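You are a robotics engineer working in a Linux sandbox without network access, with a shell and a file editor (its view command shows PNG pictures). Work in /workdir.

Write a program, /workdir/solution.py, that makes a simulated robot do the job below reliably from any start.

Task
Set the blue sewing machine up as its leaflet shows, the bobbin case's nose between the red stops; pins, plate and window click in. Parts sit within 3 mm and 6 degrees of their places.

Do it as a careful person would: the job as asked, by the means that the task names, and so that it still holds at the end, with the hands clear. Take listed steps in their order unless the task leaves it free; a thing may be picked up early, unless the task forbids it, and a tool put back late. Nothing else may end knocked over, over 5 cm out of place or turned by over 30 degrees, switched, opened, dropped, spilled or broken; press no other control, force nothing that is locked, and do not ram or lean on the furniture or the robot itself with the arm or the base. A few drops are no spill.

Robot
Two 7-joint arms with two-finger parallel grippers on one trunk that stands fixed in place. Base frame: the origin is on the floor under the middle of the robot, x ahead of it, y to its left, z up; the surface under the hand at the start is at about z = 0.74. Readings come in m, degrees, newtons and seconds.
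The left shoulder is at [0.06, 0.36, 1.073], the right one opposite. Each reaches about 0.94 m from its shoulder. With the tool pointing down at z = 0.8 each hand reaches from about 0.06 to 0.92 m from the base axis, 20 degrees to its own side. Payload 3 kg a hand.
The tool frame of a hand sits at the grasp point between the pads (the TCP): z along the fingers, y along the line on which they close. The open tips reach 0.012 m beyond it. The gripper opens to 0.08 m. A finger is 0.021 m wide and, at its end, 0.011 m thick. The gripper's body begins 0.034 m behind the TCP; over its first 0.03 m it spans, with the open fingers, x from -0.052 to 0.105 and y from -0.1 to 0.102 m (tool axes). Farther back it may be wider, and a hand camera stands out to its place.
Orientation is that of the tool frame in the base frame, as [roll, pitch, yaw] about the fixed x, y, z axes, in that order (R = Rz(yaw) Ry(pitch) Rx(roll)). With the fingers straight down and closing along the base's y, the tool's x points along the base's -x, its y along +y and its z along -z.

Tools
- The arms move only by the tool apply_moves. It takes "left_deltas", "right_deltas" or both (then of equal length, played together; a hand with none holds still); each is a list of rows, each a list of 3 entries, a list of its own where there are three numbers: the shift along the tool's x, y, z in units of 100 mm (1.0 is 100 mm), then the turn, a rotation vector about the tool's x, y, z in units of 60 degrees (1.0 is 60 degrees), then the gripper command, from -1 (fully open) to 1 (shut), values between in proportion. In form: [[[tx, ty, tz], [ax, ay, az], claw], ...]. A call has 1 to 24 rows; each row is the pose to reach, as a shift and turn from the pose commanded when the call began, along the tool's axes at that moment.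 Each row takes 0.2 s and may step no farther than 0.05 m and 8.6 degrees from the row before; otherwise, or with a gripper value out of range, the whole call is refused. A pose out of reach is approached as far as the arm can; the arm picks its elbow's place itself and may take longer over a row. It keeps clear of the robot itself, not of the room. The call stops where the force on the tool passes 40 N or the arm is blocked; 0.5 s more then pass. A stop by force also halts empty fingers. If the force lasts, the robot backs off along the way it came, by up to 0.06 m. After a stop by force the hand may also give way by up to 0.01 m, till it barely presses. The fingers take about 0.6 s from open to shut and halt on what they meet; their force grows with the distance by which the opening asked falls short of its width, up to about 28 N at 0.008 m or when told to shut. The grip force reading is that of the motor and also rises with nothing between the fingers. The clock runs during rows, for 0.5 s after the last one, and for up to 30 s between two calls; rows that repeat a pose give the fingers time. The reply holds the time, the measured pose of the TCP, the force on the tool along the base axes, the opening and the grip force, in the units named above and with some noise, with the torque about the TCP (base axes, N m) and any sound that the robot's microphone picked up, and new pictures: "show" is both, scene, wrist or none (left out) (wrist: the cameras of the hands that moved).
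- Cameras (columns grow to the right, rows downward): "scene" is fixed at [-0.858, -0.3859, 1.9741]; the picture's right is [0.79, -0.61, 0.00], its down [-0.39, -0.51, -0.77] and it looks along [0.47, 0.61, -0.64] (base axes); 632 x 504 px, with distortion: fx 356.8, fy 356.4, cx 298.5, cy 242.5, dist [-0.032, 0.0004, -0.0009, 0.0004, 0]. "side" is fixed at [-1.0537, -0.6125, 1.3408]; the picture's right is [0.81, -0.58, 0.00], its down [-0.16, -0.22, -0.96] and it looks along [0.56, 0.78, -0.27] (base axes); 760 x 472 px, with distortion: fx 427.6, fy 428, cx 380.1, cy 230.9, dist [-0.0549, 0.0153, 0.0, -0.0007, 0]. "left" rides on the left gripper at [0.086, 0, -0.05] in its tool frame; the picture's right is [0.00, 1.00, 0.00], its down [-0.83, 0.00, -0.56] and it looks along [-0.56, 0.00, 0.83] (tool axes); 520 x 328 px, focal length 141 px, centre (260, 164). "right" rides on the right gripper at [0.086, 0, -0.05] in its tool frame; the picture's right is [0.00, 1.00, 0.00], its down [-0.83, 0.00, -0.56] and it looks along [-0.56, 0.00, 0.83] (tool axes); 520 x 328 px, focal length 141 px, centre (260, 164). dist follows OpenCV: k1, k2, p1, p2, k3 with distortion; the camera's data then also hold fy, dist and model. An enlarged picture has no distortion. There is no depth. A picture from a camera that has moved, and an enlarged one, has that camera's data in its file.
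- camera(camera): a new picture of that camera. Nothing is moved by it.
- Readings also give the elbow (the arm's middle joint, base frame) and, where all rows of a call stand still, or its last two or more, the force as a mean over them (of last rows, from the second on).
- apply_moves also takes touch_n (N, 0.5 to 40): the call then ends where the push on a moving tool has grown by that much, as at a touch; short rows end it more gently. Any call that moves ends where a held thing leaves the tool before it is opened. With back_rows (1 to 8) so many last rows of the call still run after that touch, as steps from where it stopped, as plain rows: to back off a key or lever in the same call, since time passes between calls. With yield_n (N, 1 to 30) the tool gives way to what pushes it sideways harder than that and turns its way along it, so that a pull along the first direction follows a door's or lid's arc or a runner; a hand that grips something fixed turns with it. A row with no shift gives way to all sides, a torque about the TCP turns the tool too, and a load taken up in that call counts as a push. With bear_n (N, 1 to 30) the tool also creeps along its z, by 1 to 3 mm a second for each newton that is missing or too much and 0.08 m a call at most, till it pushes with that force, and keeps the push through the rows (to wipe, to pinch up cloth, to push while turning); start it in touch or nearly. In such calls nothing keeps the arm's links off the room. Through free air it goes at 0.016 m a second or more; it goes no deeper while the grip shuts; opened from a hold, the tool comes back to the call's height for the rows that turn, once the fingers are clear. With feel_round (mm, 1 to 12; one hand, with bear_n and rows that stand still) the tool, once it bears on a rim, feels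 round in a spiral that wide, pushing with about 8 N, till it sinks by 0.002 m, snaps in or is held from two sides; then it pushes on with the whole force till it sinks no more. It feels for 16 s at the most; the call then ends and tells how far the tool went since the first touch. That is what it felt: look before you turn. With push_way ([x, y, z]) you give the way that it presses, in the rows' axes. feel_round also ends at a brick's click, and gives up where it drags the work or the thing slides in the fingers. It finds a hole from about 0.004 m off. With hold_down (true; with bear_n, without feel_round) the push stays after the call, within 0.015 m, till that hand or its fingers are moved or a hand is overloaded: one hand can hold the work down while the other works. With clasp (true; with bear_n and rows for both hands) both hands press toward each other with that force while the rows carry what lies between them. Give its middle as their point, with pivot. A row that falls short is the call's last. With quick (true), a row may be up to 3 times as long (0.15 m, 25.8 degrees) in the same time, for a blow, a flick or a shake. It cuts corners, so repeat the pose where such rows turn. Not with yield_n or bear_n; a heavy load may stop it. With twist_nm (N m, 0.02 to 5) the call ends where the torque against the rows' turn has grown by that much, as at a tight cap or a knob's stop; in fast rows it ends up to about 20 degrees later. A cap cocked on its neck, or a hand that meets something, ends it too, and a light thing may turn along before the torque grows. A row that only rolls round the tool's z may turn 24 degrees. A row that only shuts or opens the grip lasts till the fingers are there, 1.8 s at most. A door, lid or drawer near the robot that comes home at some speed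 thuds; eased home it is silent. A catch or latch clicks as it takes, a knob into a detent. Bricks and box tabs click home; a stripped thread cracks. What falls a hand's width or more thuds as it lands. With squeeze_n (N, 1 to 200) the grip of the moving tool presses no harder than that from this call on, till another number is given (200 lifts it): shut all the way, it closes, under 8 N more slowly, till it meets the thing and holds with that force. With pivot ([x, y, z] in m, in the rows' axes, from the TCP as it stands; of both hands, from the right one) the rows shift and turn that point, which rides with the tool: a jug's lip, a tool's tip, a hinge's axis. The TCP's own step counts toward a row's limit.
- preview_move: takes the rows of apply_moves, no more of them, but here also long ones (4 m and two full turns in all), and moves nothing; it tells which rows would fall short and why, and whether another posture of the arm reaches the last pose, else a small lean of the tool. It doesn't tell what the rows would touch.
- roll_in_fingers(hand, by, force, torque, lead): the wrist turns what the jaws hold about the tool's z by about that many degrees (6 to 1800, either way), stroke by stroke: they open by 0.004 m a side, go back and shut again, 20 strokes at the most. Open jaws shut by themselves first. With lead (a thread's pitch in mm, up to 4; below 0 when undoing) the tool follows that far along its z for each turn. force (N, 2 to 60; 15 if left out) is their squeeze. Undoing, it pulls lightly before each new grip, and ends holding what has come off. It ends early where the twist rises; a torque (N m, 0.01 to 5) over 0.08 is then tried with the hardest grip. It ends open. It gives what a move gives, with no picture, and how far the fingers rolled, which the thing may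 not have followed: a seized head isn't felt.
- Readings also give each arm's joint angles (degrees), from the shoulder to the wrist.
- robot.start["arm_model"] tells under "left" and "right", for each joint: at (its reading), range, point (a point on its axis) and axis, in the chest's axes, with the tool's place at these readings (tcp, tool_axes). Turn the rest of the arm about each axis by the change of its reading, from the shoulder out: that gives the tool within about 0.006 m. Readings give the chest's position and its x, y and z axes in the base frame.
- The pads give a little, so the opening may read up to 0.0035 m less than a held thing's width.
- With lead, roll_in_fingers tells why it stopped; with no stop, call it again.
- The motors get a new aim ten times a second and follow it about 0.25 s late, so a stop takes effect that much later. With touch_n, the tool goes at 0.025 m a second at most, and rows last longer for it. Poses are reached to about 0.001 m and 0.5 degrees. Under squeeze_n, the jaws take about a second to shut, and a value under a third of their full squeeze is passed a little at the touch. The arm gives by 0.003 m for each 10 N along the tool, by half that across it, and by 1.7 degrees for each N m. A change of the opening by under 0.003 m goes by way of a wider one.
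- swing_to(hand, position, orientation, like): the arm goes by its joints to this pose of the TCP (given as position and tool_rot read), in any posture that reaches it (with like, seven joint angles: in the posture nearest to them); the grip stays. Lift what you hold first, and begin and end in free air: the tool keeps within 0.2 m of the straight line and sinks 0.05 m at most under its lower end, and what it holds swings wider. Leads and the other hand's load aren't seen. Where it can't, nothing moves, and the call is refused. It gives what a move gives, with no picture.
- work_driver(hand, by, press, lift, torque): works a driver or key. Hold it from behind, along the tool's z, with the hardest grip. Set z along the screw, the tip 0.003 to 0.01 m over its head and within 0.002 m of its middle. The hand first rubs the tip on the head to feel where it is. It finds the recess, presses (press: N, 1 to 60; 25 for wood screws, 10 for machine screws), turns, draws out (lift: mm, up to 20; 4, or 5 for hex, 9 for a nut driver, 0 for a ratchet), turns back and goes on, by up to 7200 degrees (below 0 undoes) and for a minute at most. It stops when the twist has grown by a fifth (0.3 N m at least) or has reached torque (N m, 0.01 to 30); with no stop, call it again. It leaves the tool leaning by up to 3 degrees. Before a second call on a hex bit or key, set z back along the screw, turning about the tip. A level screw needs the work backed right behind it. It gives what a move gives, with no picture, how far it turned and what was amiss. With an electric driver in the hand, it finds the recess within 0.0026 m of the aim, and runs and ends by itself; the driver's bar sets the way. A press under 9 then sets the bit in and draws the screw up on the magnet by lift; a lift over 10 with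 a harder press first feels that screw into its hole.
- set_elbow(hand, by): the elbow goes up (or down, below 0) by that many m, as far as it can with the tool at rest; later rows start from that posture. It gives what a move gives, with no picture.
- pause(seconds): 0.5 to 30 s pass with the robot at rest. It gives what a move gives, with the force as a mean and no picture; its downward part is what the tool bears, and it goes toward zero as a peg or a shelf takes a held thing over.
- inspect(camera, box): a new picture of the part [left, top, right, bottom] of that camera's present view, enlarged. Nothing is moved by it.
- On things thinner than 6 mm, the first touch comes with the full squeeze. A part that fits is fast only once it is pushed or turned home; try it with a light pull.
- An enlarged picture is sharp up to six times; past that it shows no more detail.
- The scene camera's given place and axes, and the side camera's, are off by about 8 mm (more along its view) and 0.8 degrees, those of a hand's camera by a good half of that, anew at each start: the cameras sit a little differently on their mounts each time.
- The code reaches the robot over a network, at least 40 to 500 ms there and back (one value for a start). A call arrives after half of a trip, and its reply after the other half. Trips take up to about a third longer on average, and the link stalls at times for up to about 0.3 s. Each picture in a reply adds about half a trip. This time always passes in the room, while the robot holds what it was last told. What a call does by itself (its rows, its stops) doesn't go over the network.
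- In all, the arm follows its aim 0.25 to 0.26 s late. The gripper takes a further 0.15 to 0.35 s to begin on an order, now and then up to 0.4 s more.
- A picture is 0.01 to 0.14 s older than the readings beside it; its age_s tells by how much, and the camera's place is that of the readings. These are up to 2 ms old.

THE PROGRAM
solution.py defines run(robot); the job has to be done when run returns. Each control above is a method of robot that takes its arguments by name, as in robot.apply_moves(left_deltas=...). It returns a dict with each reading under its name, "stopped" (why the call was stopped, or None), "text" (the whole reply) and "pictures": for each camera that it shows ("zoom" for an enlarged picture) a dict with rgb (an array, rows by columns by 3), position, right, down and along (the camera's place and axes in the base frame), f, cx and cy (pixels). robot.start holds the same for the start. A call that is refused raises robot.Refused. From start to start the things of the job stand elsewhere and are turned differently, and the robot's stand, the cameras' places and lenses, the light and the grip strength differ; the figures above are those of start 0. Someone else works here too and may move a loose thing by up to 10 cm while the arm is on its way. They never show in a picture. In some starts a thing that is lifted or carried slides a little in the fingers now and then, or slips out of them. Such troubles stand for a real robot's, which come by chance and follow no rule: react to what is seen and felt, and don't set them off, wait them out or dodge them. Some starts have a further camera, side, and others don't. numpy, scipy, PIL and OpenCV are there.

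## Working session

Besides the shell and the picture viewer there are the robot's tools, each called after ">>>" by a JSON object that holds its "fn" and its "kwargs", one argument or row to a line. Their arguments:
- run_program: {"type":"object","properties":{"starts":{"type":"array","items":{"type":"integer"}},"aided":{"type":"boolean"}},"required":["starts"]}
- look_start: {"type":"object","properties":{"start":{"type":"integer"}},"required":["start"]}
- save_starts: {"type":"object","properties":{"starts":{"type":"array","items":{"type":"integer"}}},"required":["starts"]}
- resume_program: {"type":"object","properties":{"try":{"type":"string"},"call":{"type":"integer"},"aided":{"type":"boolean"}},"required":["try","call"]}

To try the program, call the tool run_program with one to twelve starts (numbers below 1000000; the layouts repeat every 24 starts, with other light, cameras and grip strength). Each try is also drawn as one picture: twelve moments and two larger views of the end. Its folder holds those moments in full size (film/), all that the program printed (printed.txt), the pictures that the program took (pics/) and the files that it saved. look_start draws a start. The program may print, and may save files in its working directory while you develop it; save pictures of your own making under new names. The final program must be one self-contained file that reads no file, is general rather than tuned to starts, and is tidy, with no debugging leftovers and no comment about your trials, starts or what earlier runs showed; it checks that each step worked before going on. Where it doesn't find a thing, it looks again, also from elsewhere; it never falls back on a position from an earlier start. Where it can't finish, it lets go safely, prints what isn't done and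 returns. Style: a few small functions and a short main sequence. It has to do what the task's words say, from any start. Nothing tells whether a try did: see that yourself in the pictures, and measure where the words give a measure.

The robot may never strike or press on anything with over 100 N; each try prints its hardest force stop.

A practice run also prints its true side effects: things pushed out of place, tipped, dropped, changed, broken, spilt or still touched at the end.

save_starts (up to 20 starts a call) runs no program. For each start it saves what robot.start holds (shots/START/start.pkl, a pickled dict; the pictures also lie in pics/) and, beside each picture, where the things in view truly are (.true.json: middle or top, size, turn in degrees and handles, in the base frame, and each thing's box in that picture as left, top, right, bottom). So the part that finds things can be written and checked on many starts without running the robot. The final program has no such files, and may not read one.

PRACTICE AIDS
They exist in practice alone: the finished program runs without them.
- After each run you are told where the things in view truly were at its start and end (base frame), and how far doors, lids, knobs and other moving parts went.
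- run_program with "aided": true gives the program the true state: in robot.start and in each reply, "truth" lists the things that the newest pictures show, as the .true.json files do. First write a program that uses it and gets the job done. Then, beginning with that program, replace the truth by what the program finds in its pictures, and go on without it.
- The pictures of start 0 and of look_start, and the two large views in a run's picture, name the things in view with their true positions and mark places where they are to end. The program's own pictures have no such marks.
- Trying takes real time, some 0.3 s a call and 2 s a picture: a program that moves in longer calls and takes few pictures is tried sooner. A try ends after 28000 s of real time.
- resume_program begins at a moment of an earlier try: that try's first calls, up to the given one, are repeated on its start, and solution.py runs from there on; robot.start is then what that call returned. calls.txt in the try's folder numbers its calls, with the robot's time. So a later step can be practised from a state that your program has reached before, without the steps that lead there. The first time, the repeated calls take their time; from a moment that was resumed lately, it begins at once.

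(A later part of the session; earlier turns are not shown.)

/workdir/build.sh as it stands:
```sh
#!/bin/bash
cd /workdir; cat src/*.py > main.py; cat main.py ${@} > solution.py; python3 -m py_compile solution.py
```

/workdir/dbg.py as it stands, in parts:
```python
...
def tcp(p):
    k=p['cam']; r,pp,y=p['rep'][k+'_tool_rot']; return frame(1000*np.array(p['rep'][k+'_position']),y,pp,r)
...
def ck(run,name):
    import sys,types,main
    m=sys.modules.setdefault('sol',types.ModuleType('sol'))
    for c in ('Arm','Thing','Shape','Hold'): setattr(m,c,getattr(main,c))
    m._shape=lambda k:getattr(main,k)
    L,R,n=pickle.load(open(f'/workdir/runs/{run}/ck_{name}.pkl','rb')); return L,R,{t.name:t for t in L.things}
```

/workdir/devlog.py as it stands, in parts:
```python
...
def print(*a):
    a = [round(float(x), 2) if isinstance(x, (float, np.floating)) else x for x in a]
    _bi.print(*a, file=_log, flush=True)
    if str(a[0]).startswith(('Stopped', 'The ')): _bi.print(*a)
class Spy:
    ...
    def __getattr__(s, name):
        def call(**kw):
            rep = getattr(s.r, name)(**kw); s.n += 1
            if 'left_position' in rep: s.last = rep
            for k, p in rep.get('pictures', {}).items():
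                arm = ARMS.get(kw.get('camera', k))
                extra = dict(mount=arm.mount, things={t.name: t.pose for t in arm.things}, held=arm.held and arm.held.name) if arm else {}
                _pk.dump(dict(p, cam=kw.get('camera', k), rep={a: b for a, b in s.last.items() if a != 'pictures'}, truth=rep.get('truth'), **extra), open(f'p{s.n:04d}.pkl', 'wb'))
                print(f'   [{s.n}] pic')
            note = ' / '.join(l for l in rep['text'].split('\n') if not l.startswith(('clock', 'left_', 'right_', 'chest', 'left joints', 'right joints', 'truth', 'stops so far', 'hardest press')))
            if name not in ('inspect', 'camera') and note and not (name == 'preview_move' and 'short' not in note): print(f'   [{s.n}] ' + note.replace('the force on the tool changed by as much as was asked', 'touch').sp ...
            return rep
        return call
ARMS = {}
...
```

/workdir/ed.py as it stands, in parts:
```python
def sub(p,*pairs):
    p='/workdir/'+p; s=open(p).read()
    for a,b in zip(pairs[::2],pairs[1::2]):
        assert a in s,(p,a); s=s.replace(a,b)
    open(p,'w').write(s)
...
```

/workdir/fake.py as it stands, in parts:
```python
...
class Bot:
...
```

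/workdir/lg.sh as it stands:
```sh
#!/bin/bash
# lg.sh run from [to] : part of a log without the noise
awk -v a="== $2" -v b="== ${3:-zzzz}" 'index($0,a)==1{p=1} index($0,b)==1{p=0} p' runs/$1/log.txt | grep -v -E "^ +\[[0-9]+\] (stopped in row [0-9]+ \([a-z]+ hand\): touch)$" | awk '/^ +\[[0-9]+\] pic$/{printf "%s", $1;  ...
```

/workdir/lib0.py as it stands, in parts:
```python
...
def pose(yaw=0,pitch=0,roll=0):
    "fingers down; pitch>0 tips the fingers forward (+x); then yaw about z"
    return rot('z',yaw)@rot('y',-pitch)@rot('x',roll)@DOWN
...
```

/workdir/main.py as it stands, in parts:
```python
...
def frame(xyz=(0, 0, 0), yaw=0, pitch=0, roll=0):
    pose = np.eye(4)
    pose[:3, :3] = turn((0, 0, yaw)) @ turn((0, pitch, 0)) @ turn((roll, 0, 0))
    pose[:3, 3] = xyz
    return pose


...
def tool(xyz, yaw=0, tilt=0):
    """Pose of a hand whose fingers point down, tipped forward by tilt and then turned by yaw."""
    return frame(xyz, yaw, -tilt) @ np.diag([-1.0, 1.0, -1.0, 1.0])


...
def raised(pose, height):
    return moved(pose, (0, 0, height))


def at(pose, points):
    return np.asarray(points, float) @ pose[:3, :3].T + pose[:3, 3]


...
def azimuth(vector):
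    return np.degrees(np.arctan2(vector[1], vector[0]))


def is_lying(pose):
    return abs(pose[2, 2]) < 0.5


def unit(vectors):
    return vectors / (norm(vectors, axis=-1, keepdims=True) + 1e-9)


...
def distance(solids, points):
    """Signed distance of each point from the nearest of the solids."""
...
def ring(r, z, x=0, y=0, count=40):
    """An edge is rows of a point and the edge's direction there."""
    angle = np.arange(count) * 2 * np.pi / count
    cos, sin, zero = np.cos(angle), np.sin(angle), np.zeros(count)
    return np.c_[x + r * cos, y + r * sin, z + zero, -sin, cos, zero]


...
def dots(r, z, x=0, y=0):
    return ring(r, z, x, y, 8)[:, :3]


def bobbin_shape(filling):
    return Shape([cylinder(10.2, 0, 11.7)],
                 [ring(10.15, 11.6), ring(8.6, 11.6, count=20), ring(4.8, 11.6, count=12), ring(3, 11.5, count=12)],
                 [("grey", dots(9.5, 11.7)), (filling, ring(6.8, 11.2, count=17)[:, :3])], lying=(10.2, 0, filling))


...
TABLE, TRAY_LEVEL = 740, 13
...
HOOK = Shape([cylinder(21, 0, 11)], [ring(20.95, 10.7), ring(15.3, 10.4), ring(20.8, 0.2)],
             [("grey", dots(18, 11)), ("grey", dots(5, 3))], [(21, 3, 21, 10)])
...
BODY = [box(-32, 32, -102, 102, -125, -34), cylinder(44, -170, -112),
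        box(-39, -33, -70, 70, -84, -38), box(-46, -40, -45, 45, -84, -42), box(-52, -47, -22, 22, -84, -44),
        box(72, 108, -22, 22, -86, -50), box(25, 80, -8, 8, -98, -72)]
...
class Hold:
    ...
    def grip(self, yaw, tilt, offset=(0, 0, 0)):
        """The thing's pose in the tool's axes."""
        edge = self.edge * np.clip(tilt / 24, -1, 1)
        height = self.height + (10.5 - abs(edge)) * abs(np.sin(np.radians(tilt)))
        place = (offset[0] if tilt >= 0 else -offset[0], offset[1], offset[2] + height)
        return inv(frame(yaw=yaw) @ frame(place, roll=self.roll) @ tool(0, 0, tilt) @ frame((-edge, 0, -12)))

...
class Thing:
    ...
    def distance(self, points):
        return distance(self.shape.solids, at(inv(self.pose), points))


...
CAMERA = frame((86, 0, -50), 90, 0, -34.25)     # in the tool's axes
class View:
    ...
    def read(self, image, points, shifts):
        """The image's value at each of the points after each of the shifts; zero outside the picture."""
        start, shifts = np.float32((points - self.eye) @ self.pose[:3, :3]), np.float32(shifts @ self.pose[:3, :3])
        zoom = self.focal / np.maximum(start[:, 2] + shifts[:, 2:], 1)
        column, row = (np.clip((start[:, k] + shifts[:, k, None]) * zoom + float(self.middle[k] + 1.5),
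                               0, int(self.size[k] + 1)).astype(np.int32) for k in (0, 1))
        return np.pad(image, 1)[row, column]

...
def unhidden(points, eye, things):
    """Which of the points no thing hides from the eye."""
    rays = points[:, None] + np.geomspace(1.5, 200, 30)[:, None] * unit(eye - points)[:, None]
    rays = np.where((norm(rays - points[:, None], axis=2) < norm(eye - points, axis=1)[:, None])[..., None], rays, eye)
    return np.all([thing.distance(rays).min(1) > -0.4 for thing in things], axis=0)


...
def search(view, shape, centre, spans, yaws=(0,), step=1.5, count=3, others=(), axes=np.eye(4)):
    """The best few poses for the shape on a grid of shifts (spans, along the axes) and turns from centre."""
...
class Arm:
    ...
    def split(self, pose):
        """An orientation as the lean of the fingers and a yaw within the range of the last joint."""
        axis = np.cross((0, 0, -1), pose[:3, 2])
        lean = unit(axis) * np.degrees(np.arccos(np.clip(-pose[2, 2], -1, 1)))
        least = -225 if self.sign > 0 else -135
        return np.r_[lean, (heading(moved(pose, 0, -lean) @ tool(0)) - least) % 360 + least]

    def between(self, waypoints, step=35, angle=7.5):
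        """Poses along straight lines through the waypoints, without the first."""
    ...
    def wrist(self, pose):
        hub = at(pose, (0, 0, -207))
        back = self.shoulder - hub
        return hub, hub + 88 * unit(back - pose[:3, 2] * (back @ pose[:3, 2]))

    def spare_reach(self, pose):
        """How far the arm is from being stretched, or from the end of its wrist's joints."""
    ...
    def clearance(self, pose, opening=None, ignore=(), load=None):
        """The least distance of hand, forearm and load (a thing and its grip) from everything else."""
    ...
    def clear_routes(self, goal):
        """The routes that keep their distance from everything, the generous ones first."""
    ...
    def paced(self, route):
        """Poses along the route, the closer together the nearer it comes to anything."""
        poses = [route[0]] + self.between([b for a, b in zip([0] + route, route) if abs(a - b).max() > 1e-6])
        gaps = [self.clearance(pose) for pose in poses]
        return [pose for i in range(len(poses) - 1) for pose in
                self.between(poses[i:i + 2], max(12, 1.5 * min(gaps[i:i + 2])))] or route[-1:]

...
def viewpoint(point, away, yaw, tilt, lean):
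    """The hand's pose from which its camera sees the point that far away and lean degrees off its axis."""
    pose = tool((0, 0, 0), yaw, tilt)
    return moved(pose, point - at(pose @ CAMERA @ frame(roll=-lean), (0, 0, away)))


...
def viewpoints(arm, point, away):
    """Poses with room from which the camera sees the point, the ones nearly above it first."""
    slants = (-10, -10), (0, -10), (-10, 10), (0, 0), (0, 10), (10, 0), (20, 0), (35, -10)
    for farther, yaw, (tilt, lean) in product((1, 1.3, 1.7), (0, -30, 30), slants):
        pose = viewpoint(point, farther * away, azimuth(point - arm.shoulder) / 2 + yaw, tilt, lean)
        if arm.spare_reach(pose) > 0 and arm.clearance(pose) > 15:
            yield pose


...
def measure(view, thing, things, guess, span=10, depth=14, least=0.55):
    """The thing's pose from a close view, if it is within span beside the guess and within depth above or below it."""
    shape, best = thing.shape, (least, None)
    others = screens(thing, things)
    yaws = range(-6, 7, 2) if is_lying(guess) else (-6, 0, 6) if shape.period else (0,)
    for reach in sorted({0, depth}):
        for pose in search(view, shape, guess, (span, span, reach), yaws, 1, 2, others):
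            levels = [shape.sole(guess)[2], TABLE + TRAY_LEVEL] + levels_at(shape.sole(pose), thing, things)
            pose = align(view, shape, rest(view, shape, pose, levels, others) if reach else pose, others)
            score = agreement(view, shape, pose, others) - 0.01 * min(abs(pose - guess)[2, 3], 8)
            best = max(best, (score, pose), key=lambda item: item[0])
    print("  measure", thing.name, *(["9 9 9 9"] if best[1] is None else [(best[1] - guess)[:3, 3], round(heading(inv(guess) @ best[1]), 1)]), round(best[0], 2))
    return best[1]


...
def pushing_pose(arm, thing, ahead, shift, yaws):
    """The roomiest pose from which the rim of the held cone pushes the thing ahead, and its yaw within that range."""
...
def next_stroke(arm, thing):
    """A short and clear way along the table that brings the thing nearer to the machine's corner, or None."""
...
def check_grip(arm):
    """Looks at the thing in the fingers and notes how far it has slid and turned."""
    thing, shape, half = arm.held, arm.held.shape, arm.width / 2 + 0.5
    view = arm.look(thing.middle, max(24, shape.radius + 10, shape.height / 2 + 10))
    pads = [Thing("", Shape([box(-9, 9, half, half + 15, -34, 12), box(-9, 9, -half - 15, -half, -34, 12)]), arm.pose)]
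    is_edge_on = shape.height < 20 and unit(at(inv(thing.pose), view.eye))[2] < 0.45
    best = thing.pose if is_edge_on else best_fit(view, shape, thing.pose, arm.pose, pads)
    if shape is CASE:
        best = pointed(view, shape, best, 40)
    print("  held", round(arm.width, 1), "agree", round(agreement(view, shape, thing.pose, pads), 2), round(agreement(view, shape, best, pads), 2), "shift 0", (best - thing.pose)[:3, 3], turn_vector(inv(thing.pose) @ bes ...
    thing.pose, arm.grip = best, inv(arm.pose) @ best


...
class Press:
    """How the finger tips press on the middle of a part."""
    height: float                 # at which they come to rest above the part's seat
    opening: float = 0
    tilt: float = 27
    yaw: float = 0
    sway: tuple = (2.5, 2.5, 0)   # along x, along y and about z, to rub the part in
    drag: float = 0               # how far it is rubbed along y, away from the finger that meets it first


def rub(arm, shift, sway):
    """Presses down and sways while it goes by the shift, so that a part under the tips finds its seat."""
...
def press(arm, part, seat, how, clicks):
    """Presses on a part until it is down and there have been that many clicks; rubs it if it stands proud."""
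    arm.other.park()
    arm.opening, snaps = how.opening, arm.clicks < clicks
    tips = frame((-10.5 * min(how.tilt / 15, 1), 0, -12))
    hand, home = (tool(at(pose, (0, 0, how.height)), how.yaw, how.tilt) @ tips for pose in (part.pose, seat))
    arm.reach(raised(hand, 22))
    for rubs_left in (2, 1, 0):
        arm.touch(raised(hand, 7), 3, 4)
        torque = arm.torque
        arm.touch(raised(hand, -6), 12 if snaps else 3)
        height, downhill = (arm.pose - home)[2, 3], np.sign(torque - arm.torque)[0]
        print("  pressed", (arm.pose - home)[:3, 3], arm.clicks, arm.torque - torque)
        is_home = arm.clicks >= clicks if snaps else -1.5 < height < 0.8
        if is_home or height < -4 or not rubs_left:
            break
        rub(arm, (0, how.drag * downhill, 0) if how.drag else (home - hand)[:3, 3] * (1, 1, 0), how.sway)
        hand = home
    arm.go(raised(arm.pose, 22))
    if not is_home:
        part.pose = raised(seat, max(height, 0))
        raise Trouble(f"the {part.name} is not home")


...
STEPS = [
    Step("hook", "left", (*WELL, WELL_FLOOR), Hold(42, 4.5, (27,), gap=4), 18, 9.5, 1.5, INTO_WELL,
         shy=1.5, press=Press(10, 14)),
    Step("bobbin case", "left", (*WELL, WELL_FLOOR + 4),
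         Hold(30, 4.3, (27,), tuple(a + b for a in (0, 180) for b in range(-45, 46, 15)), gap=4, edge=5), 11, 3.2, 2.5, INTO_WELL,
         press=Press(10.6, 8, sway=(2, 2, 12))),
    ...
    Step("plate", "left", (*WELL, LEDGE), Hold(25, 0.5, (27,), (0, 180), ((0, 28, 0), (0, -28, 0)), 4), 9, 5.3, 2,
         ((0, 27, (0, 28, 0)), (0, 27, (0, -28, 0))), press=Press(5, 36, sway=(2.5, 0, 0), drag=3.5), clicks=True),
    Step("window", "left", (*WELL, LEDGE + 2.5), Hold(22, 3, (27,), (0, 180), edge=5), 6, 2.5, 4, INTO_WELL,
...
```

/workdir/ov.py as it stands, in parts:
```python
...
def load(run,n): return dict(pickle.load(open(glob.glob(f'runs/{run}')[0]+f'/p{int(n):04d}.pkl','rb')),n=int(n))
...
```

```bash
cd /workdir && cat > t55.py <<'EOF'
from ov import *
L,R,T=ck('047_start62','barebobbin')
p=load('047_start62',775); R.pose=tcp(p); R.width=30.4; R.opening=28.4
L.pose=tool((570,430,TABLE+400))
t=T['bare bobbin']; t.pose=p['things']['bare bobbin']
hold=[s for s in STEPS if s.name=='bare bobbin'][0].hold
hand=t.pose@inv(hold.grip(270,-45,(0,0,0)))
goal=raised(hand,at(t.pose,t.shape.points)[:,2].max()-hand[2,3]+35)
print(R.pose[:3,3],goal[:3,3],R.clearance(R.pose),R.clearance(goal),R.spare_reach(R.pose),R.spare_reach(goal),R.spare_reach(hand),R.spare_reach(raised(hand,50)))
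print(R.split(R.pose),R.split(goal))
for q in R.between([R.pose,goal],20,12): print(q[:3,3],round(R.clearance(q),1),round(R.spare_reach(q),1))
print(len(list(islice(R.clear_routes(goal),3))))
print(p['rep']['right_joint angles'])
EOF
python3 t55.py; python3 ov.py 047_66:484:bare 047_66:487:bare 047_66:495:bare 047_66:479:bare
```

```text
[632.3 233.6 838.3] [676.61 251.08 786.7 ] 84.29482210759409 19.8200722202729 38.405284309738704 -135.45627701558453 -135.4638638338114 -135.4509805073949
[  7.24 -18.54   0.    22.15] [  31.82  -31.82    0.   -135.  ]
[635.25 234.77 834.86] 80.5 40.0
[638.21 235.93 831.42] 76.0 41.4
[641.16 237.1  827.98] 69.1 42.4
[644.11 238.26 824.54] 58.7 43.1
[647.07 239.43 821.1 ] 54.0 43.6
[650.02 240.59 817.66] 48.6 43.7
[652.98 241.76 814.22] 40.1 29.4
[655.93 242.92 810.78] 36.5 8.9
[658.88 244.09 807.34] 35.1 -11.7
[661.84 245.25 803.9 ] 30.7 -32.2
[664.79 246.42 800.46] 29.0 -52.8
[667.74 247.58 797.02] 27.4 -73.4
[670.7  248.75 793.58] 24.1 -94.1
[673.65 249.91 790.14] 21.6 -114.7
[676.61 251.08 786.7 ] 19.8 -135.5
0
[32.6, 63.2, 23.4, 62.7, -41.3, 43.5, 45.6]
```

View /workdir/v/a.png

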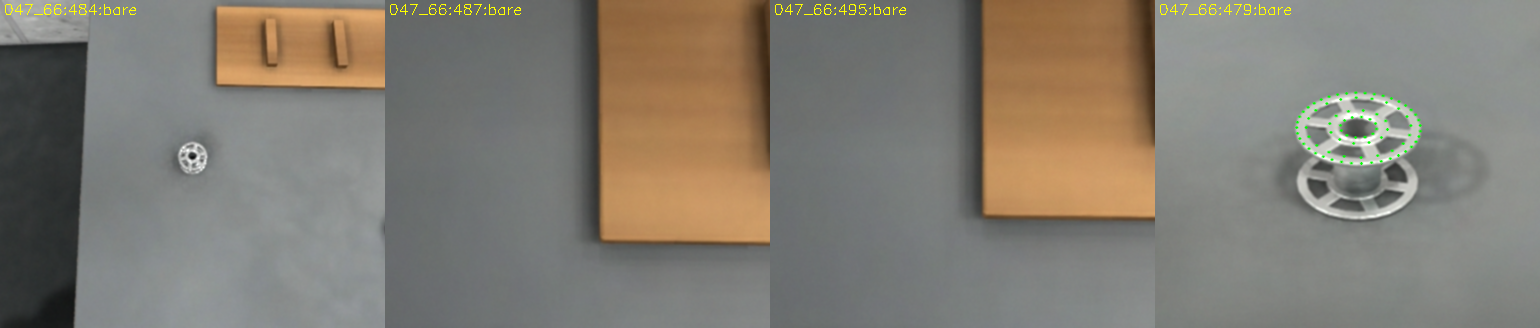

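```bash
cd /workdir && W=260 ./lg.sh 047_start60 push | head -42;  W=260 ./lg.sh 047_start28 "left pin" | head -50
```

```text
== push: call 255, clock 469, cpu 64
  left way (0, 0, (0, 0, 0)) 12.0 (0, 0, (0, 0, 0)) 12.0
[258]  measure cone [1.05 1.07 0.  ] 0.0 0.94
  width 27.2
[267]  held 27.2 agree 0.36 0.36 shift 0 [0. 0. 0.] [0. 0. 0.]
  put down [-0.19  0.05 -0.2 ]
  right way (90, -15, (0, 0, 0)) 12.0 (0, -15, (0, 0, 0)) 12
[276]  measure cone [ 0.72 -1.12  0.  ] 0.0 0.94
  width 25.8
[283]  held 25.8 agree 0.82 0.82 shift 0 [0. 0. 0.] [0. 0. 0.]
  shove 9.21 [171.15  -6.36  -2.61]
  shove 8.04 [179.91 -12.39  -1.51]
   [286] stopped in row 19 (right hand): the force on the tool passed its limit at 40 N (the readings are from after the stop)
Trying again: the right hand was stopped: stopped in row 19 (right hand): the force on the tool passed its limit at 40 N (the readings are from after the stop); the commanded pose is now the measured one.
[292]  held 25.8 agree 0.84 0.84 shift 0 [0. 0. 0.] [0. 0. 0.]
  put down [0.5  0.53 0.  ]
[302]spot cone 0.94[-70. 209.  48.] 0.76[-73. 210.  48.] 0.64[-66. 207.  48.]
[305]  measure cone [0.66 1.18 0.  ] 0.0 0.95
[310]spot spool
[313]spot spool 0.94[149. 106.  28.] 0.94[149. 106.  28.] 0.63[180. 127.  14.]L
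[316]  measure spool 9 9 9 9 0.62
[319]  measure spool 9 9 9 9 0.62
[324]spot spool 0.62[149. 106.  28.] 0.56[160.  98.  14.]L 0.48[138.  95.  14.]L
[329]  measure spool 9 9 9 9 0.62
[334]spot spool
[339]spot spool
[344]spot spool
[349]spot spool
[352]spot spool
[355]spot spool
[360]spot spool
[365]spot spool
[370]spot spool
[373]spot spool
[378]spot spool
[383]spot spool
Stopped: the spool was not found. Not fitted: right pin, left pin, left felt, right felt, spool, cone, bare bobbin, spool holder.
== end: call 385, clock 718, cpu 120
== left pin: call 501, clock 940, cpu 170
  left way (0, 40, (0, 0, 0)) 12.0 (0, 40, (0, 0, 0)) 12.0
[507]  measure left pin [-0.39  0.02  0.  ] 0.0 0.81
  width 5.0
[516]  held 4.8 agree 0.67 0.67 shift 0 [0. 0. 0.] [ 0.  0. -0.]
  width 5.0
   [529] heard: thud / stopped in row 13 (right hand): the held thing left the tool
Trying again: the left pin slipped out of the fingers.
[537]spot left pin 0.63[-41. 366.   4.]L 0.48[-51. 162.  22.]L
[540]  measure left pin [-0.28 -0.97  0.  ] -0.0 0.64
  right way (180, -75, (2.7, 0, 0)) 10.8 (135, -75, (2.7, 0, 0)) 10.1
[545]  measure left pin [-3.4   0.31  0.  ] -0.1 0.58
  width 4.3
[555]  held 4.0 agree 0.03 0.35 shift 0 [-3.81  2.38 -3.22] [ 0.42  0.42 -0.  ]
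  lowered [-0.09 -0.06 16.18]
   [559] the right tool went since the first touch: [0.0024, -0.0004, -0.0011]
  lowered [ 2.81 -0.96 15.28]
   [561] the right tool went since the first touch: [0.0042, 0.0028, -0.0013]
  lowered [ 7.01  1.84 13.68]
   [563] the right tool went since the first touch: [0.0026, 0.0053, -0.0016]
  lowered [10.01  8.04 12.18]
Trying again: the left pin does not go in.
[571]  held 4.8 agree 0.2 0.2 shift 0 [0. 0. 0.] [ 0. -0.  0.]
  put down [ 0.44 -0.72 -3.35]
[580]spot left pin 0.77[-117.  248.    4.]L 0.63[-98. 122.  22.]L 0.51[-139.  248.    4.]L
[583]  measure left pin [ 0.98 -0.04  0.  ] -0.0 0.83
Trying again: neither hand can get at the left pin.
[588]spot left pin 0.80[-117.  247.    4.]L 0.60[-53. 163.  22.]L
[591]  measure left pin [0.85 0.43 0.  ] -0.0 0.81
Trying again: neither hand can get at the left pin.
[596]spot left pin 0.81[-117.  248.    4.]L 0.56[-53. 163.  22.]L 0.51[-97. 120.  22.]L
[599]  measure left pin [0.56 0.23 0.  ] -0.0 0.82
Trying again: neither hand can get at the left pin.
[604]spot left pin 0.78[-117.  248.    4.]L 0.51[-97. 121.  22.]L 0.46[-53. 163.  22.]L
[607]  measure left pin [ 0.51 -0.19  0.  ] -0.0 0.82
Stopped: the left pin could not be fitted. Not fitted: left pin, left felt, right felt, spool, cone, bare bobbin, spool holder.
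== end: call 609, clock 1206, cpu 208
```

```bash
cd /workdir && python3 ov.py 047_28:540:"left pin" 047_28:545:"left pin" 047_28:555 047_28:571 047_60:313:spool 047_60:316:spool 047_60:319:spool 047_60:329:spool; cat runs/047_start60/calls.txt | sed -n 283,290p | cut -c1-250; ls runs/047_start60/film
```

```text
283 525.0 s inspect
284 551.0 s preview_move
285 556.9 s apply_moves
286 561.5 s apply_moves
287 562.6 s preview_move
288 568.2 s apply_moves
289 571.8 s apply_moves
290 572.0 s preview_move
00_0s.png
01_28s.png
02_51s.png
03_94s.png
04_120s.png
05_175s.png
06_223s.png
07_279s.png
08_361s.png
09_475s.png
10_614s.png
11_718s.png
```

View /workdir/v/a.png

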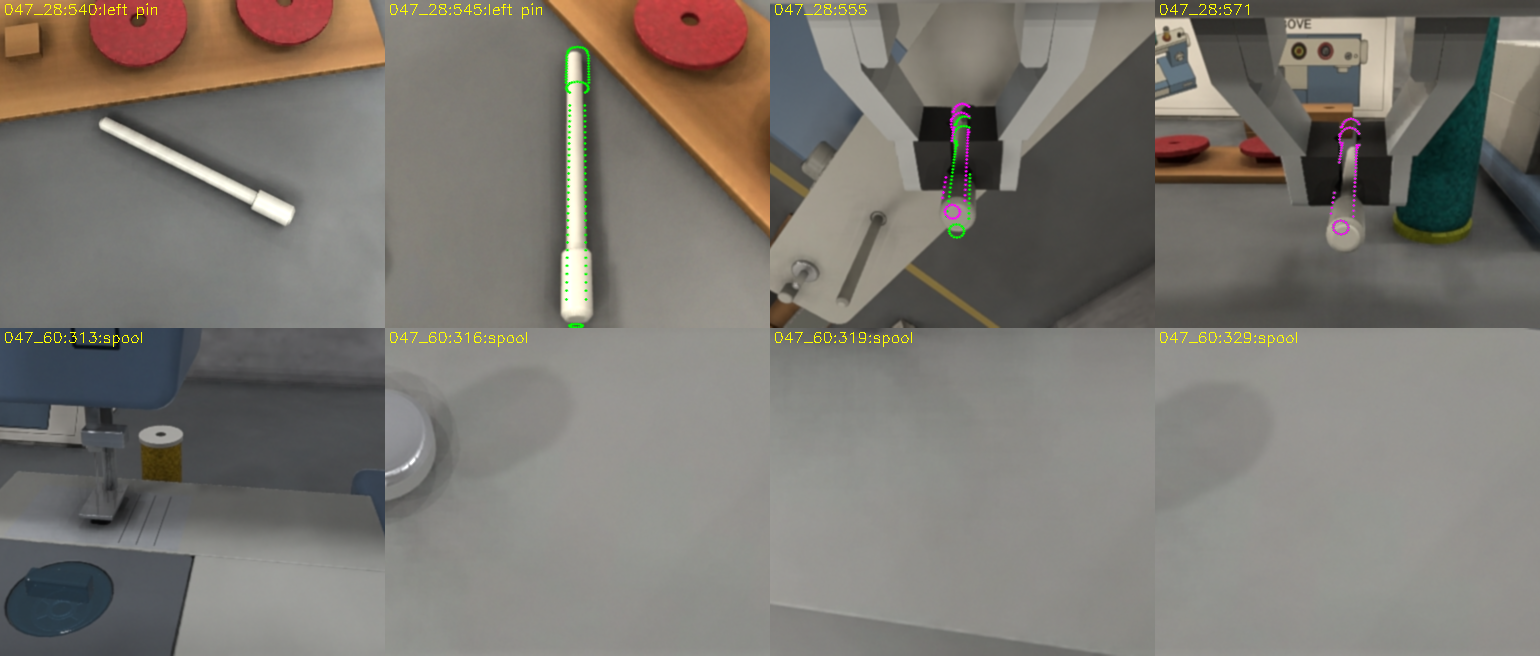

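```bash
cd /workdir && cp -r src src_047 && cat ed.py && python3 - <<'EOF'
from ed import *
sub('d_arm','least = -225 if self.sign > 0 else -135','least = azimuth(pose[:3, 3] - self.shoulder) - 180 - 45 * self.sign')
sub('b_shapes','''[ring(10.15, 11.6), ring(8.6, 11.6, count=20), ring(4.8, 11.6, count=12), ring(3, 11.5, count=12)],
                 [("grey", dots(9.5, 11.7)), (filling, ring(6.8, 11.2, count=17)[:, :3])], lying=(10.2, 0, filling))''',
'''[ring(10.15, 11.6), ring(8.6, 11.6, count=20), ring(4.8, 11.6, count=12), ring(3, 11.5, count=12)],
                 [("grey", dots(9.5, 11.7)), (filling, ring(6.8, 11.2, count=17)[:, :3])], lying=(10.2, 0, filling))''')
sub('e_find','yaws = range(-6, 7, 2) if is_lying(guess) else (-6, 0, 6) if shape.period else (0,)\n    for reach in sorted({0, depth}):\n        for pose in search(view, shape, guess, (span, span, reach), yaws, 1, 2, others):',
 'yaws = np.arange(-6, 7, 2) if is_lying(guess) else np.array((-6, 0, 6) if shape.period else (0,))\n    for reach, flip in product({0, depth}, (0, 180) if is_lying(guess) else (0,)):\n        for pose in search(view, shape, guess, (span, span, reach), yaws + flip, 1, 2, others):')
sub('e_find','''    for farther, yaw, (tilt, lean) in product((1, 1.3, 1.7), (0, -30, 30), slants):
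        pose = viewpoint(point, farther * away, azimuth(point - arm.shoulder) / 2 + yaw, tilt, lean)
        if arm.spare_reach(pose) > 0 and arm.clearance(pose) > 15:
            yield pose''','''    for yaws, farther in product(((0, -30, 30), np.multiply((90, 135, 180), -arm.sign)), (1, 1.3, 1.7)):
        for yaw, (tilt, lean) in product(yaws, slants):
            pose = viewpoint(point, farther * away, azimuth(point - arm.shoulder) / 2 + yaw, tilt, lean)
            if arm.spare_reach(pose) > 0 and arm.clearance(pose) > 15:
                if unhidden(np.array([point + (0, 0, 20)]), (pose @ CAMERA)[:3, 3], arm.things[:1]):
                    yield pose''')
sub('f_handle','is_edge_on = shape.height < 20 and unit','is_edge_on = shape.height < 20 and shape is not HOOK and unit')
sub('g_steps','shy=1.5, press=Press(10, 14))','shy=2.5, press=Press(10, 14, drag=(-4, 0)))')
sub('g_steps','drag=3.5','drag=(0, 3.5)')
sub('f_handle','drag: float = 0               # how far it is rubbed along y, away from the finger that meets it first','drag: tuple = (0, 0)          # how far it is rubbed along x, and along y away from the finger that meets it first')
sub('f_handle','rub(arm, (0, how.drag * downhill, 0) if how.drag else (home - hand)[:3, 3] * (1, 1, 0), how.sway)','rub(arm, np.multiply((*how.drag, 0), (1, downhill, 0)) + (home - hand)[:3, 3] * (1, 1, 0), how.sway)')
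sub('f_handle','for rubs_left in (2, 1, 0):','for rubs_left in (3, 2, 1, 0):')
s=open('devlog.py').read()
s=s.replace("            return rep\n        return call","""            if 'passed its limit' in rep['text'] or 'blocked' in rep['text']:
                for k in ('left', 'right'):
                    if k + '_deltas' in kw: print('   at', 1000 * np.array(rep[k + '_position']), rep[k + '_tool_rot'], 'F', rep[k + '_force'], 'T', rep[k + '_wrist_torque'], 'J', rep[k + '_joint angles'], 'E', rep[k + '_elbow'])
            return rep
        return call""")
open('devlog.py','w').write(s)
EOF
./build.sh; cat fake.py
```

```text
def sub(p,*pairs):
    p='/workdir/'+p; s=open(p).read()
    for a,b in zip(pairs[::2],pairs[1::2]):
        assert a in s,(p,a); s=s.replace(a,b)
    open(p,'w').write(s)
def redef(p,name,new):
    "replaces a top-level function (or method, if new is indented)"
    import re
    p='/workdir/'+p; s=open(p).read(); ind=re.match(' *',name).group()
    m=re.search(r'^'+ind+r'def '+name.strip()+r'\(.*?(?=\n+'+ind+r'\S|\n+\S|\n*\Z)',s,re.S|re.M); assert m,name
    open(p,'w').write(s[:m.start()]+new.strip('\n')+s[m.end():])
"planner-only dry runs: fake.py layouts..."
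from sim import *
import sys,time,os
from multiprocessing import Pool
REN={'case':'bobbin case','wound':'wound bobbin','bare':'bare bobbin','holder':'spool holder','felt':'left felt','felt2':'right felt','pin':'left pin','pin2':'right pin','block':'pin block'}
class Bot:
    start=S0
    def preview_move(s,**k): return {'text':''}
    def swing_to(s,**k): return None
LOG=[]; OUT=[]
def play(self,poses,**o):
    for P in poses:
        if self.held:
            M=self.things[0].pose; a=self.pose[:3,3]; LOG.append((norm(P[:3,3]-a),*at(inv(M),(P@self.grip)[:3,3])))
        self.pose=P
    if self.held: self.held.pose=self.pose@self.grip
    self.width=max(self.opening,self.held.w if self.held else 0)
def close_on(arm,thing,hold,grip): arm.opening=0; thing.w=arm.width=hold.width-1; arm.held,arm.grip=thing,inv(arm.pose)@thing.pose
def finish(arm,part,step,seat,clicks): part.pose=seat
_note=Arm.note
def note(self,r):
    if r is None: self.pose=tool((570,430*self.sign,TABLE+400)); OUT.append('swing')
    else: _note(self,r)
def find_again(arm,thing): raise Trouble('again')
Arm.play=play; Arm.note=note; Arm.is_twisted=lambda s:False
main.measure=lambda *a:None; Arm.look=lambda *a:None; main.close_on=close_on; main.finish=finish; main.look_at=lambda *a:None; main.check_grip=lambda *a:None; main.find_again=find_again
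def pr(*a):
    if len(a)>2 and str(a[2])=='way': OUT.append(f'{a[1][0]}{a[3][0]}/{a[3][1]:.0f}:{a[4]:.0f}')
    if 'shove' in str(a[0]): OUT.append(f'S{a[1]:.0f}{a[2].round().astype(int).tolist()}')
    if str(a[0]).startswith('Trying'): OUT.append('!!'+a[0][13:])
main.print=pr
def setup(k):
    L,R,T=world(k); L.other,R.other=R,L; L.robot=R.robot=Bot()
    if 'pin2' not in T:
        T['pin2']=Thing('pin2',PIN,T['pin'].pose@frame((0,-55,0))); L.things.append(T['pin2'])
    for t in L.things: t.name=REN.get(t.name,t.name)
    T={t.name:t for t in L.things}
    L.pose=tool((570,430,1140)); R.pose=tool((570,-430,1140))
    return L,R,T
def one(k):
    L,R,T=setup(k); lines=[]; t0=time.process_time()
    for st in STEPS:
        if st.name=='right pin':
            LOG.clear(); OUT.clear()
            try: main.push_out(R,T['spool'],T['cone'])
            except Trouble as e:
                OUT.append('FAIL '+str(e))
                for a in L,R: a.held=None; a.pose=tool((570,430*a.sign,1140))
            if OUT: lines.append('push '+' '.join(OUT)+str(at(inv(T['machine'].pose),T['spool'].middle).round()))
        if os.environ.get('ONLY') and st.name not in os.environ['ONLY'].split(','):
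            T[st.name].pose=T['machine'].pose@frame(st.seat); continue
        LOG.clear(); OUT.clear(); seat=T['machine'].pose@frame(st.seat)
        try: main.carry_out(L if st.side=='left' else R,T[st.name],st,seat)
        except Trouble as e:
            OUT.append('FAIL'); T[st.name].pose=seat
            for a in L,R: a.held=None; a.pose=tool((570,430*a.sign,1140))
        g=np.array(LOG) if LOG else np.zeros((1,4))
        lines.append(f"{st.name[-9:]:9s} len {g[:,0].sum():4.0f} high {g[g[:,3]>130,0].sum():4.0f} zmax {g[:,3].max():3.0f} xmin {g[:,1].min():4.0f} "+' '.join(OUT))
    return f'-- {k} cpu {time.process_time()-t0:.0f}\n'+'\n'.join(lines)
if __name__=='__main__':
    with Pool(2) as P:
        for r in P.imap(one,[int(a) for a in sys.argv[1:]]): print(r)Traceback (most recent call last):
  File "<stdin>", line 2, in <module>
  File "/workdir/ed.py", line 2, in sub
    p='/workdir/'+p; s=open(p).read()
                       ~~~~^^^
FileNotFoundError: [Errno 2] No such file or directory: '/workdir/d_arm'
```

```bash
cd /workdir && sed -i "s#p='/workdir/'+p;#p='/workdir/'+(p if '.' in p else 'src/'+p+'.py');#" ed.py && python3 - <<'EOF'
from ed import *
sub('d_arm','least = -225 if self.sign > 0 else -135','least = azimuth(pose[:3, 3] - self.shoulder) - 180 - 45 * self.sign')
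sub('e_find','yaws = range(-6, 7, 2) if is_lying(guess) else (-6, 0, 6) if shape.period else (0,)\n    for reach in sorted({0, depth}):\n        for pose in search(view, shape, guess, (span, span, reach), yaws, 1, 2, others):',
 'yaws = np.arange(-6, 7, 2) if is_lying(guess) else np.array((-6, 0, 6) if shape.period else (0,))\n    for reach, flip in product({0, depth}, (0, 180) if is_lying(guess) else (0,)):\n        for pose in search(view, shape, guess, (span, span, reach), yaws + flip, 1, 2, others):')
sub('e_find','''    for farther, yaw, (tilt, lean) in product((1, 1.3, 1.7), (0, -30, 30), slants):
        pose = viewpoint(point, farther * away, azimuth(point - arm.shoulder) / 2 + yaw, tilt, lean)
        if arm.spare_reach(pose) > 0 and arm.clearance(pose) > 15:
            yield pose''','''    for yaws, farther in product(((0, -30, 30), np.multiply((90, 135, 180), -arm.sign)), (1, 1.3, 1.7)):
        for yaw, (tilt, lean) in product(yaws, slants):
            pose = viewpoint(point, farther * away, azimuth(point - arm.shoulder) / 2 + yaw, tilt, lean)
            if arm.spare_reach(pose) > 0 and arm.clearance(pose) > 15:
                if unhidden(np.array([point + (0, 0, 20)]), (pose @ CAMERA)[:3, 3], arm.things[:1]):
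                    yield pose''')
sub('f_handle','is_edge_on = shape.height < 20 and unit','is_edge_on = shape.height < 20 and shape is not HOOK and unit')
sub('g_steps','shy=1.5, press=Press(10, 14))','shy=2.5, press=Press(10, 14, drag=(-4, 0)))')
sub('g_steps','drag=3.5','drag=(0, 3.5)')
sub('f_handle','drag: float = 0               # how far it is rubbed along y, away from the finger that meets it first','drag: tuple = (0, 0)          # how far it is rubbed along x, and along y away from the finger that meets it first')
sub('f_handle','rub(arm, (0, how.drag * downhill, 0) if how.drag else (home - hand)[:3, 3] * (1, 1, 0), how.sway)','rub(arm, np.multiply((*how.drag, 0), (1, downhill, 0)) + (home - hand)[:3, 3] * (1, 1, 0), how.sway)')
sub('f_handle','for rubs_left in (2, 1, 0):','for rubs_left in (3, 2, 1, 0):')
s=open('devlog.py').read()
s=s.replace("            return rep\n        return call","""            if 'passed its limit' in rep['text'] or 'blocked' in rep['text']:
                for k in ('left', 'right'):
                    if k + '_deltas' in kw: print('   at', 1000 * np.array(rep[k + '_position']), rep[k + '_tool_rot'], 'F', rep[k + '_force'], 'T', rep[k + '_wrist_torque'], 'J', rep[k + '_joint angles'], 'E', rep[k + '_elbow'])
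            return rep
        return call""")
open('devlog.py','w').write(s)
EOF
./build.sh; cat > t56.py <<'EOF'
from ov import *
from fake import Bot
import time
L,R,T=ck('047_start60','push')
p=load('047_start60',283)
for n,P in p['things'].items():
    if n in T: T[n].pose=P
R.pose=tcp(p); R.width=25.8; R.held=T['cone']; R.grip=inv(R.pose)@T['cone'].pose; R.robot=Bot(); L.pose=tool((570,430,1140))
s=next_stroke(R,T['spool']); start,yaw=pushing_pose(R,T['spool'],unit(s),-7,(0,360))
route=next(R.clear_routes(start)); P=R.paced([R.pose,*route]); P=R.between([R.pose,*P])
M=inv(T['machine'].pose)
print(len(P),[at(M,q[:3,3]).round() for q in route])
for i,q in enumerate(P):
    if i>30: print(i+1,at(M,q[:3,3]).round(),R.split(q).round(),round(R.clearance(q),1),round(R.spare_reach(q)),at(M,R.wrist(q)[1]).round(), at(M,(q@R.grip)[:3,3]).round())
EOF
python3 t56.py
```

```text
45 [array([-69., 207., 440.]), array([104.,  41., 440.]), array([172.,  59., 124.])]
32 [138.  50. 282.] [  5. -14.   0. 171.] 29.8 30 [  7.  13. 461.] [135.  62. 183.]
33 [145.  52. 251.] [  5. -14.   0. 171.] 25.4 28 [ 14.  15. 430.] [142.  64. 151.]
34 [147.  53. 240.] [  5. -14.   0. 171.] 16.1 27 [ 16.  15. 419.] [144.  64. 141.]
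35 [149.  53. 230.] [  5. -14.   0. 171.] 10.1 26 [ 18.  16. 409.] [147.  65. 130.]
36 [151.  54. 219.] [  5. -14.   0. 171.] 6.5 25 [ 20.  16. 398.] [149.  66. 120.]
37 [154.  54. 209.] [  5. -14.   0. 171.] 4.0 23 [ 23.  17. 388.] [151.  66. 109.]
38 [156.  55. 198.] [  5. -14.   0. 171.] 4.0 22 [ 25.  18. 377.] [153.  67.  99.]
39 [158.  56. 187.] [  5. -14.   0. 171.] 3.9 20 [ 27.  18. 366.] [156.  67.  88.]
40 [160.  56. 177.] [  5. -14.   0. 171.] 3.8 18 [ 29.  19. 356.] [158.  68.  78.]
41 [163.  57. 166.] [  5. -14.   0. 171.] 3.7 16 [ 32.  19. 345.] [160.  69.  67.]
42 [165.  57. 156.] [  5. -14.   0. 171.] 5.4 14 [ 34.  20. 335.] [162.  69.  57.]
43 [167.  58. 145.] [  5. -14.   0. 171.] 5.8 11 [ 36.  21. 324.] [165.  70.  46.]
44 [169.  59. 135.] [  5. -14.   0. 171.] 7.0 9 [ 38.  21. 314.] [167.  70.  35.]
45 [172.  59. 124.] [  5. -14.   0. 171.] 7.3 6 [ 41.  22. 303.] [169.  71.  25.]
```

```bash
cd /workdir && echo "def run(robot): resume(robot,'047_start60','push',last='right pin')" > d2.py; ./build.sh devlog.py d1.py d2.py
```

```text
(no output)
```

>>> {"fn": "resume_program", "kwargs": {
  "try": "047_start60",
  "call": 255
}}

```text
start 60: the program ran to its end; ended at 905 s after 213 calls; force stops 3, the hardest at 90 N; side effects: none; picture: runs/048_start60/film.png
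truly, at the start (base frame, m): rotary hook middle [0.615, 0.059, 0.746], turned 81.0 degrees; bobbin case middle [0.76, 0.032, 0.746], turned -90.0 degrees; wound bobbin middle [0.645, 0.207, 0.746], turned -124.0 degrees; bare bobbin middle [0.622, 0.288, 0.746], turned -91.0 degrees; flat-bed attachment middle [0.854, 0.296, 0.766], turned 108.0 degrees; spool felt middle [0.745, 0.184, 0.755], turned -91.0 degrees; spool felt middle [0.744, 0.114, 0.755], turned -91.0 degrees; sewing cone middle [0.637, 0.406, 0.788], turned 50.0 degrees; thread spool middle [0.857, -0.095, 0.768], turned 92.0 degrees; spool holder middle [0.58, 0.147, 0.746], turned 147.0 degrees; hook plate middle [0.746, 0.319, 0.755], turned -91.0 degrees; bobbin window middle [0.745, 0.239, 0.758], turned -91.0 degrees; spool pin middle [0.862, 0.144, 0.793], turned -101.0 degrees; spool pin middle [0.852, 0.09, 0.793], turned -101.0 degrees; blue sewing machine stitch dial middle [0.715, -0.312, 0.875], turned to 0.0 degrees (shut 0.0, open 240.0); blue sewing machine handwheel middle [0.758, -0.374, 0.925], turned to 0.0 degrees (shut 0.0, open 360.0)
truly, at the end (base frame, m): rotary hook middle [0.686, -0.094, 0.793], turned 81.0 degrees; bobbin case middle [0.76, 0.032, 0.746], turned -90.0 degrees; wound bobbin middle [0.68, -0.094, 0.8], turned -118.0 degrees; bare bobbin middle [0.622, 0.288, 0.746], turned -91.0 degrees; flat-bed attachment middle [0.854, 0.296, 0.766], turned 108.0 degrees; spool felt middle [0.745, 0.184, 0.755], turned -91.0 degrees; spool felt middle [0.744, 0.114, 0.755], turned -91.0 degrees; sewing cone middle [0.637, 0.009, 0.788], turned -58.0 degrees; thread spool middle [0.857, -0.095, 0.768], turned 92.0 degrees; spool holder middle [0.58, 0.147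, 0.746], turned 147.0 degrees; hook plate middle [0.663, -0.096, 0.815], turned -91.0 degrees; bobbin window middle [0.745, 0.239, 0.758], turned -91.0 degrees; spool pin middle [0.862, 0.144, 0.793], turned -101.0 degrees; spool pin middle [0.852, 0.09, 0.793], turned -101.0 degrees; blue sewing machine handwheel middle [0.758, -0.372, 0.925], turned to -0.0 degrees (shut 0.0, open 360.0); blue sewing machine stitch dial middle [0.714, -0.311, 0.875], turned to 0.0 degrees (shut 0.0, open 240.0)
truly, parts that move: blue sewing machine stitch dial turns from 0 (shut) to 240 (open) degrees: 0 at the start, 0 to 0 on the way, 0 at the end; blue sewing machine handwheel turns from 0 (shut) to 360 (open) degrees: 0 at the start, 0 to 0 on the way, -0 at the end
Stopped: the spool was not found
```

```bash
cd /workdir && W=330 ./lg.sh 048_start60 push | head -30
```

```text
== push: call 255, clock 482, cpu 1
  left way (0, 0, (0, 0, 0)) 12.0 (0, 0, (0, 0, 0)) 12.0
[258]  measure cone [1.19 0.91 0.  ] 0.0 0.94
  width 26.7
[267]  held 26.7 agree 0.35 0.35 shift 0 [0. 0. 0.] [ 0.  0. -0.]
  put down [-0.64 -0.1  -0.1 ]
  right way (90, -15, (0, 0, 0)) 12.0 (0, -15, (0, 0, 0)) 12
[276]  measure cone [-0.2  -0.64  0.  ] 0.0 0.95
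  width 25.6
[283]  held 25.6 agree 0.76 0.76 shift 0 [0. 0. 0.] [-0. -0. -0.]
  shove 8.99 [172.4   -6.02  -2.28]
  shove 7.96 [181.37 -11.93  -1.16]
   [286] stopped in row 19 (right hand): the force on the tool passed its limit at 40 N (the readings are from after the stop)
   at [ 871.8 -142.9  914.8] [-175.1, -11.2, -7.7] F [8.7, 1.5, 0.7] T [-0.11, 0.64, 0.44] J [10.6, 63.7, 9.6, 44.8, -9.4, 59.8, -155.0] E [0.3707, -0.2862, 1.1421]
Trying again: the right hand was stopped: stopped in row 19 (right hand): the force on the tool passed its limit at 40 N (the readings are from after the stop); the commanded pose is now the measured one.
[292]  held 25.5 agree 0.75 0.75 shift 0 [0. 0. 0.] [-0.  0.  0.]
  put down [-0.02  0.31  0.4 ]
[302]spot cone 0.91[-70. 209.  48.] 0.62[-66. 207.  48.] 0.47[-76. 208.  48.]
[305]  measure cone [0.22 0.62 0.  ] 0.0 0.95
[310]spot spool 0.71[148. 106.  28.] 0.66[156. 106.  14.]L 0.47[153. 106.  28.]
[313]  measure spool [0.8  0.59 0.  ] 0.0 0.87
  right way (90, -15, (0, 0, 0)) 12.0 (0, -15, (0, 0, 0)) 12
[316]  measure cone [-0.14 -0.8   0.  ] 0.0 0.91
  width 26.0
[323]  held 26.0 agree 0.87 0.87 shift 0 [0. 0. 0.] [0. 0. 0.]
  shove 8.61 [171.62  -6.14  -2.05]
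  shove 7.82 [179.85 -12.    -0.97]
   [326] stopped in row 19 (right hand): the force on the tool passed its limit at 42 N (the readings are from after the stop)
   at [ 870.1 -142.6  922.9] [-175.5, -10.6, -8.4] F [3.7, -0.5, 1.0] T [-0.02, 0.34, 0.28] J [6.3, 65.3, 20.6, 42.4, -20.6, 63.2, -151.0] E [0.3771, -0.2985, 1.135]
Trying again: the right hand was stopped: stopped in row 19 (right hand): the force on the tool passed its limit at 42 N (the readings are from after the stop); the commanded pose is now the measured one.
```

```bash
cd /workdir && grep -A1 "passed its limit" runs/048_start60/log.txt | grep -E "at \[|\[[0-9]+\] st" | cut -c1-220; cat > t57.py <<'EOF'
from ov import *
L,R,T=ck('047_start60','push'); M=T['machine'].pose; print(M[:3,3])
for xyz,(r,p,y),F,Tq in (((871.8,-142.9,914.8),(-175.1,-11.2,-7.7),(8.7,1.5,.7),(-.11,.64,.44)),((870.1,-142.6,922.9),(-175.5,-10.6,-8.4),(3.7,-.5,1),(-.02,.34,.28))):
    P=frame(xyz,y,p,r); F=np.array(F); r0=np.cross(F,Tq)/(F@F)*1000
    for x in (794,800):
        q=P[:3,3]+r0+F/F[0]*(x-P[0,3]-r0[0]); print('base',q,'rel',at(inv(M),q),'tool',at(inv(P),q))
    R.pose=P; R.held=None; R.width=26; print(R.clearance(P))
    e=np.array([(794,y,980) for y in range(-260,-90,15)]); t=at(inv(P),e); print(np.c_[t,distance(BODY,t)].round())
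EOF
python3 t57.py
```

```text
   [286] stopped in row 19 (right hand): the force on the tool passed its limit at 40 N (the readings are from after the stop)
   at [ 871.8 -142.9  914.8] [-175.1, -11.2, -7.7] F [8.7, 1.5, 0.7] T [-0.11, 0.64, 0.44] J [10.6, 63.7, 9.6, 44.8, -9.4, 59.8, -155.0] E [0.3707, -0.2862, 1.1421]
   [326] stopped in row 19 (right hand): the force on the tool passed its limit at 42 N (the readings are from after the stop)
   at [ 870.1 -142.6  922.9] [-175.5, -10.6, -8.4] F [3.7, -0.5, 1.0] T [-0.02, 0.34, 0.28] J [6.3, 65.3, 20.6, 42.4, -20.6, 63.2, -151.0] E [0.3771, -0.2985, 1.135]
   [366] stopped in row 19 (right hand): the force on the tool passed its limit at 90 N (the readings are from after the stop)
   at [ 847.2 -128.2  898.7] [-174.8, -2.9, 0.4] F [25.4, 4.5, 1.1] T [-0.28, 1.96, 0.93] J [6.5, 73.6, 30.2, 30.4, -25.4, 75.3, -160.0] E [0.3751, -0.2813, 1.0952]
[ 708.14 -200.44  740.  ]
base [ 794.   -206.57  981.42] rel [ 85.84  -6.32 241.42] tool [-54.32  66.53 -84.66]
base [ 800.   -205.53  981.9 ] rel [ 91.85  -5.3  241.9 ] tool [-48.53  64.76 -83.85]
9.027718417683586
[[-48. 120. -86.  23.]
 [-50. 105. -86.  18.]
 [-52.  90. -85.  20.]
 [-53.  75. -84.  15.]
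 [-55.  60. -83.  16.]
 [-57.  45. -82.  11.]
 [-59.  30. -81.  11.]
 [-61.  16. -80.   9.]
 [-63.   1. -79.  11.]
 [-65. -14. -78.  13.]
 [-67. -29. -78.  17.]
 [-69. -44. -77.  23.]]
base [ 794.   -207.34  994.55] rel [ 85.84  -7.09 254.55] tool [-51.52  68.46 -88.18]
base [ 800.   -208.15  996.17] rel [ 91.84  -7.92 256.17] tool [-45.27  68.34 -88.65]
9.297495649112873
[[-47. 122. -77.  24.]
 [-49. 107. -76.  17.]
 [-51.  92. -75.  19.]
 [-53.  77. -74.  16.]
 [-55.  62. -74.  16.]
 [-57.  47. -73.  12.]
 [-60.  33. -72.  13.]
 [-62.  18. -71.  10.]
 [-64.   3. -70.  12.]
 [-66. -12. -70.  14.]
 [-68. -27. -69.  17.]
 [-70. -41. -68.  24.]]
```

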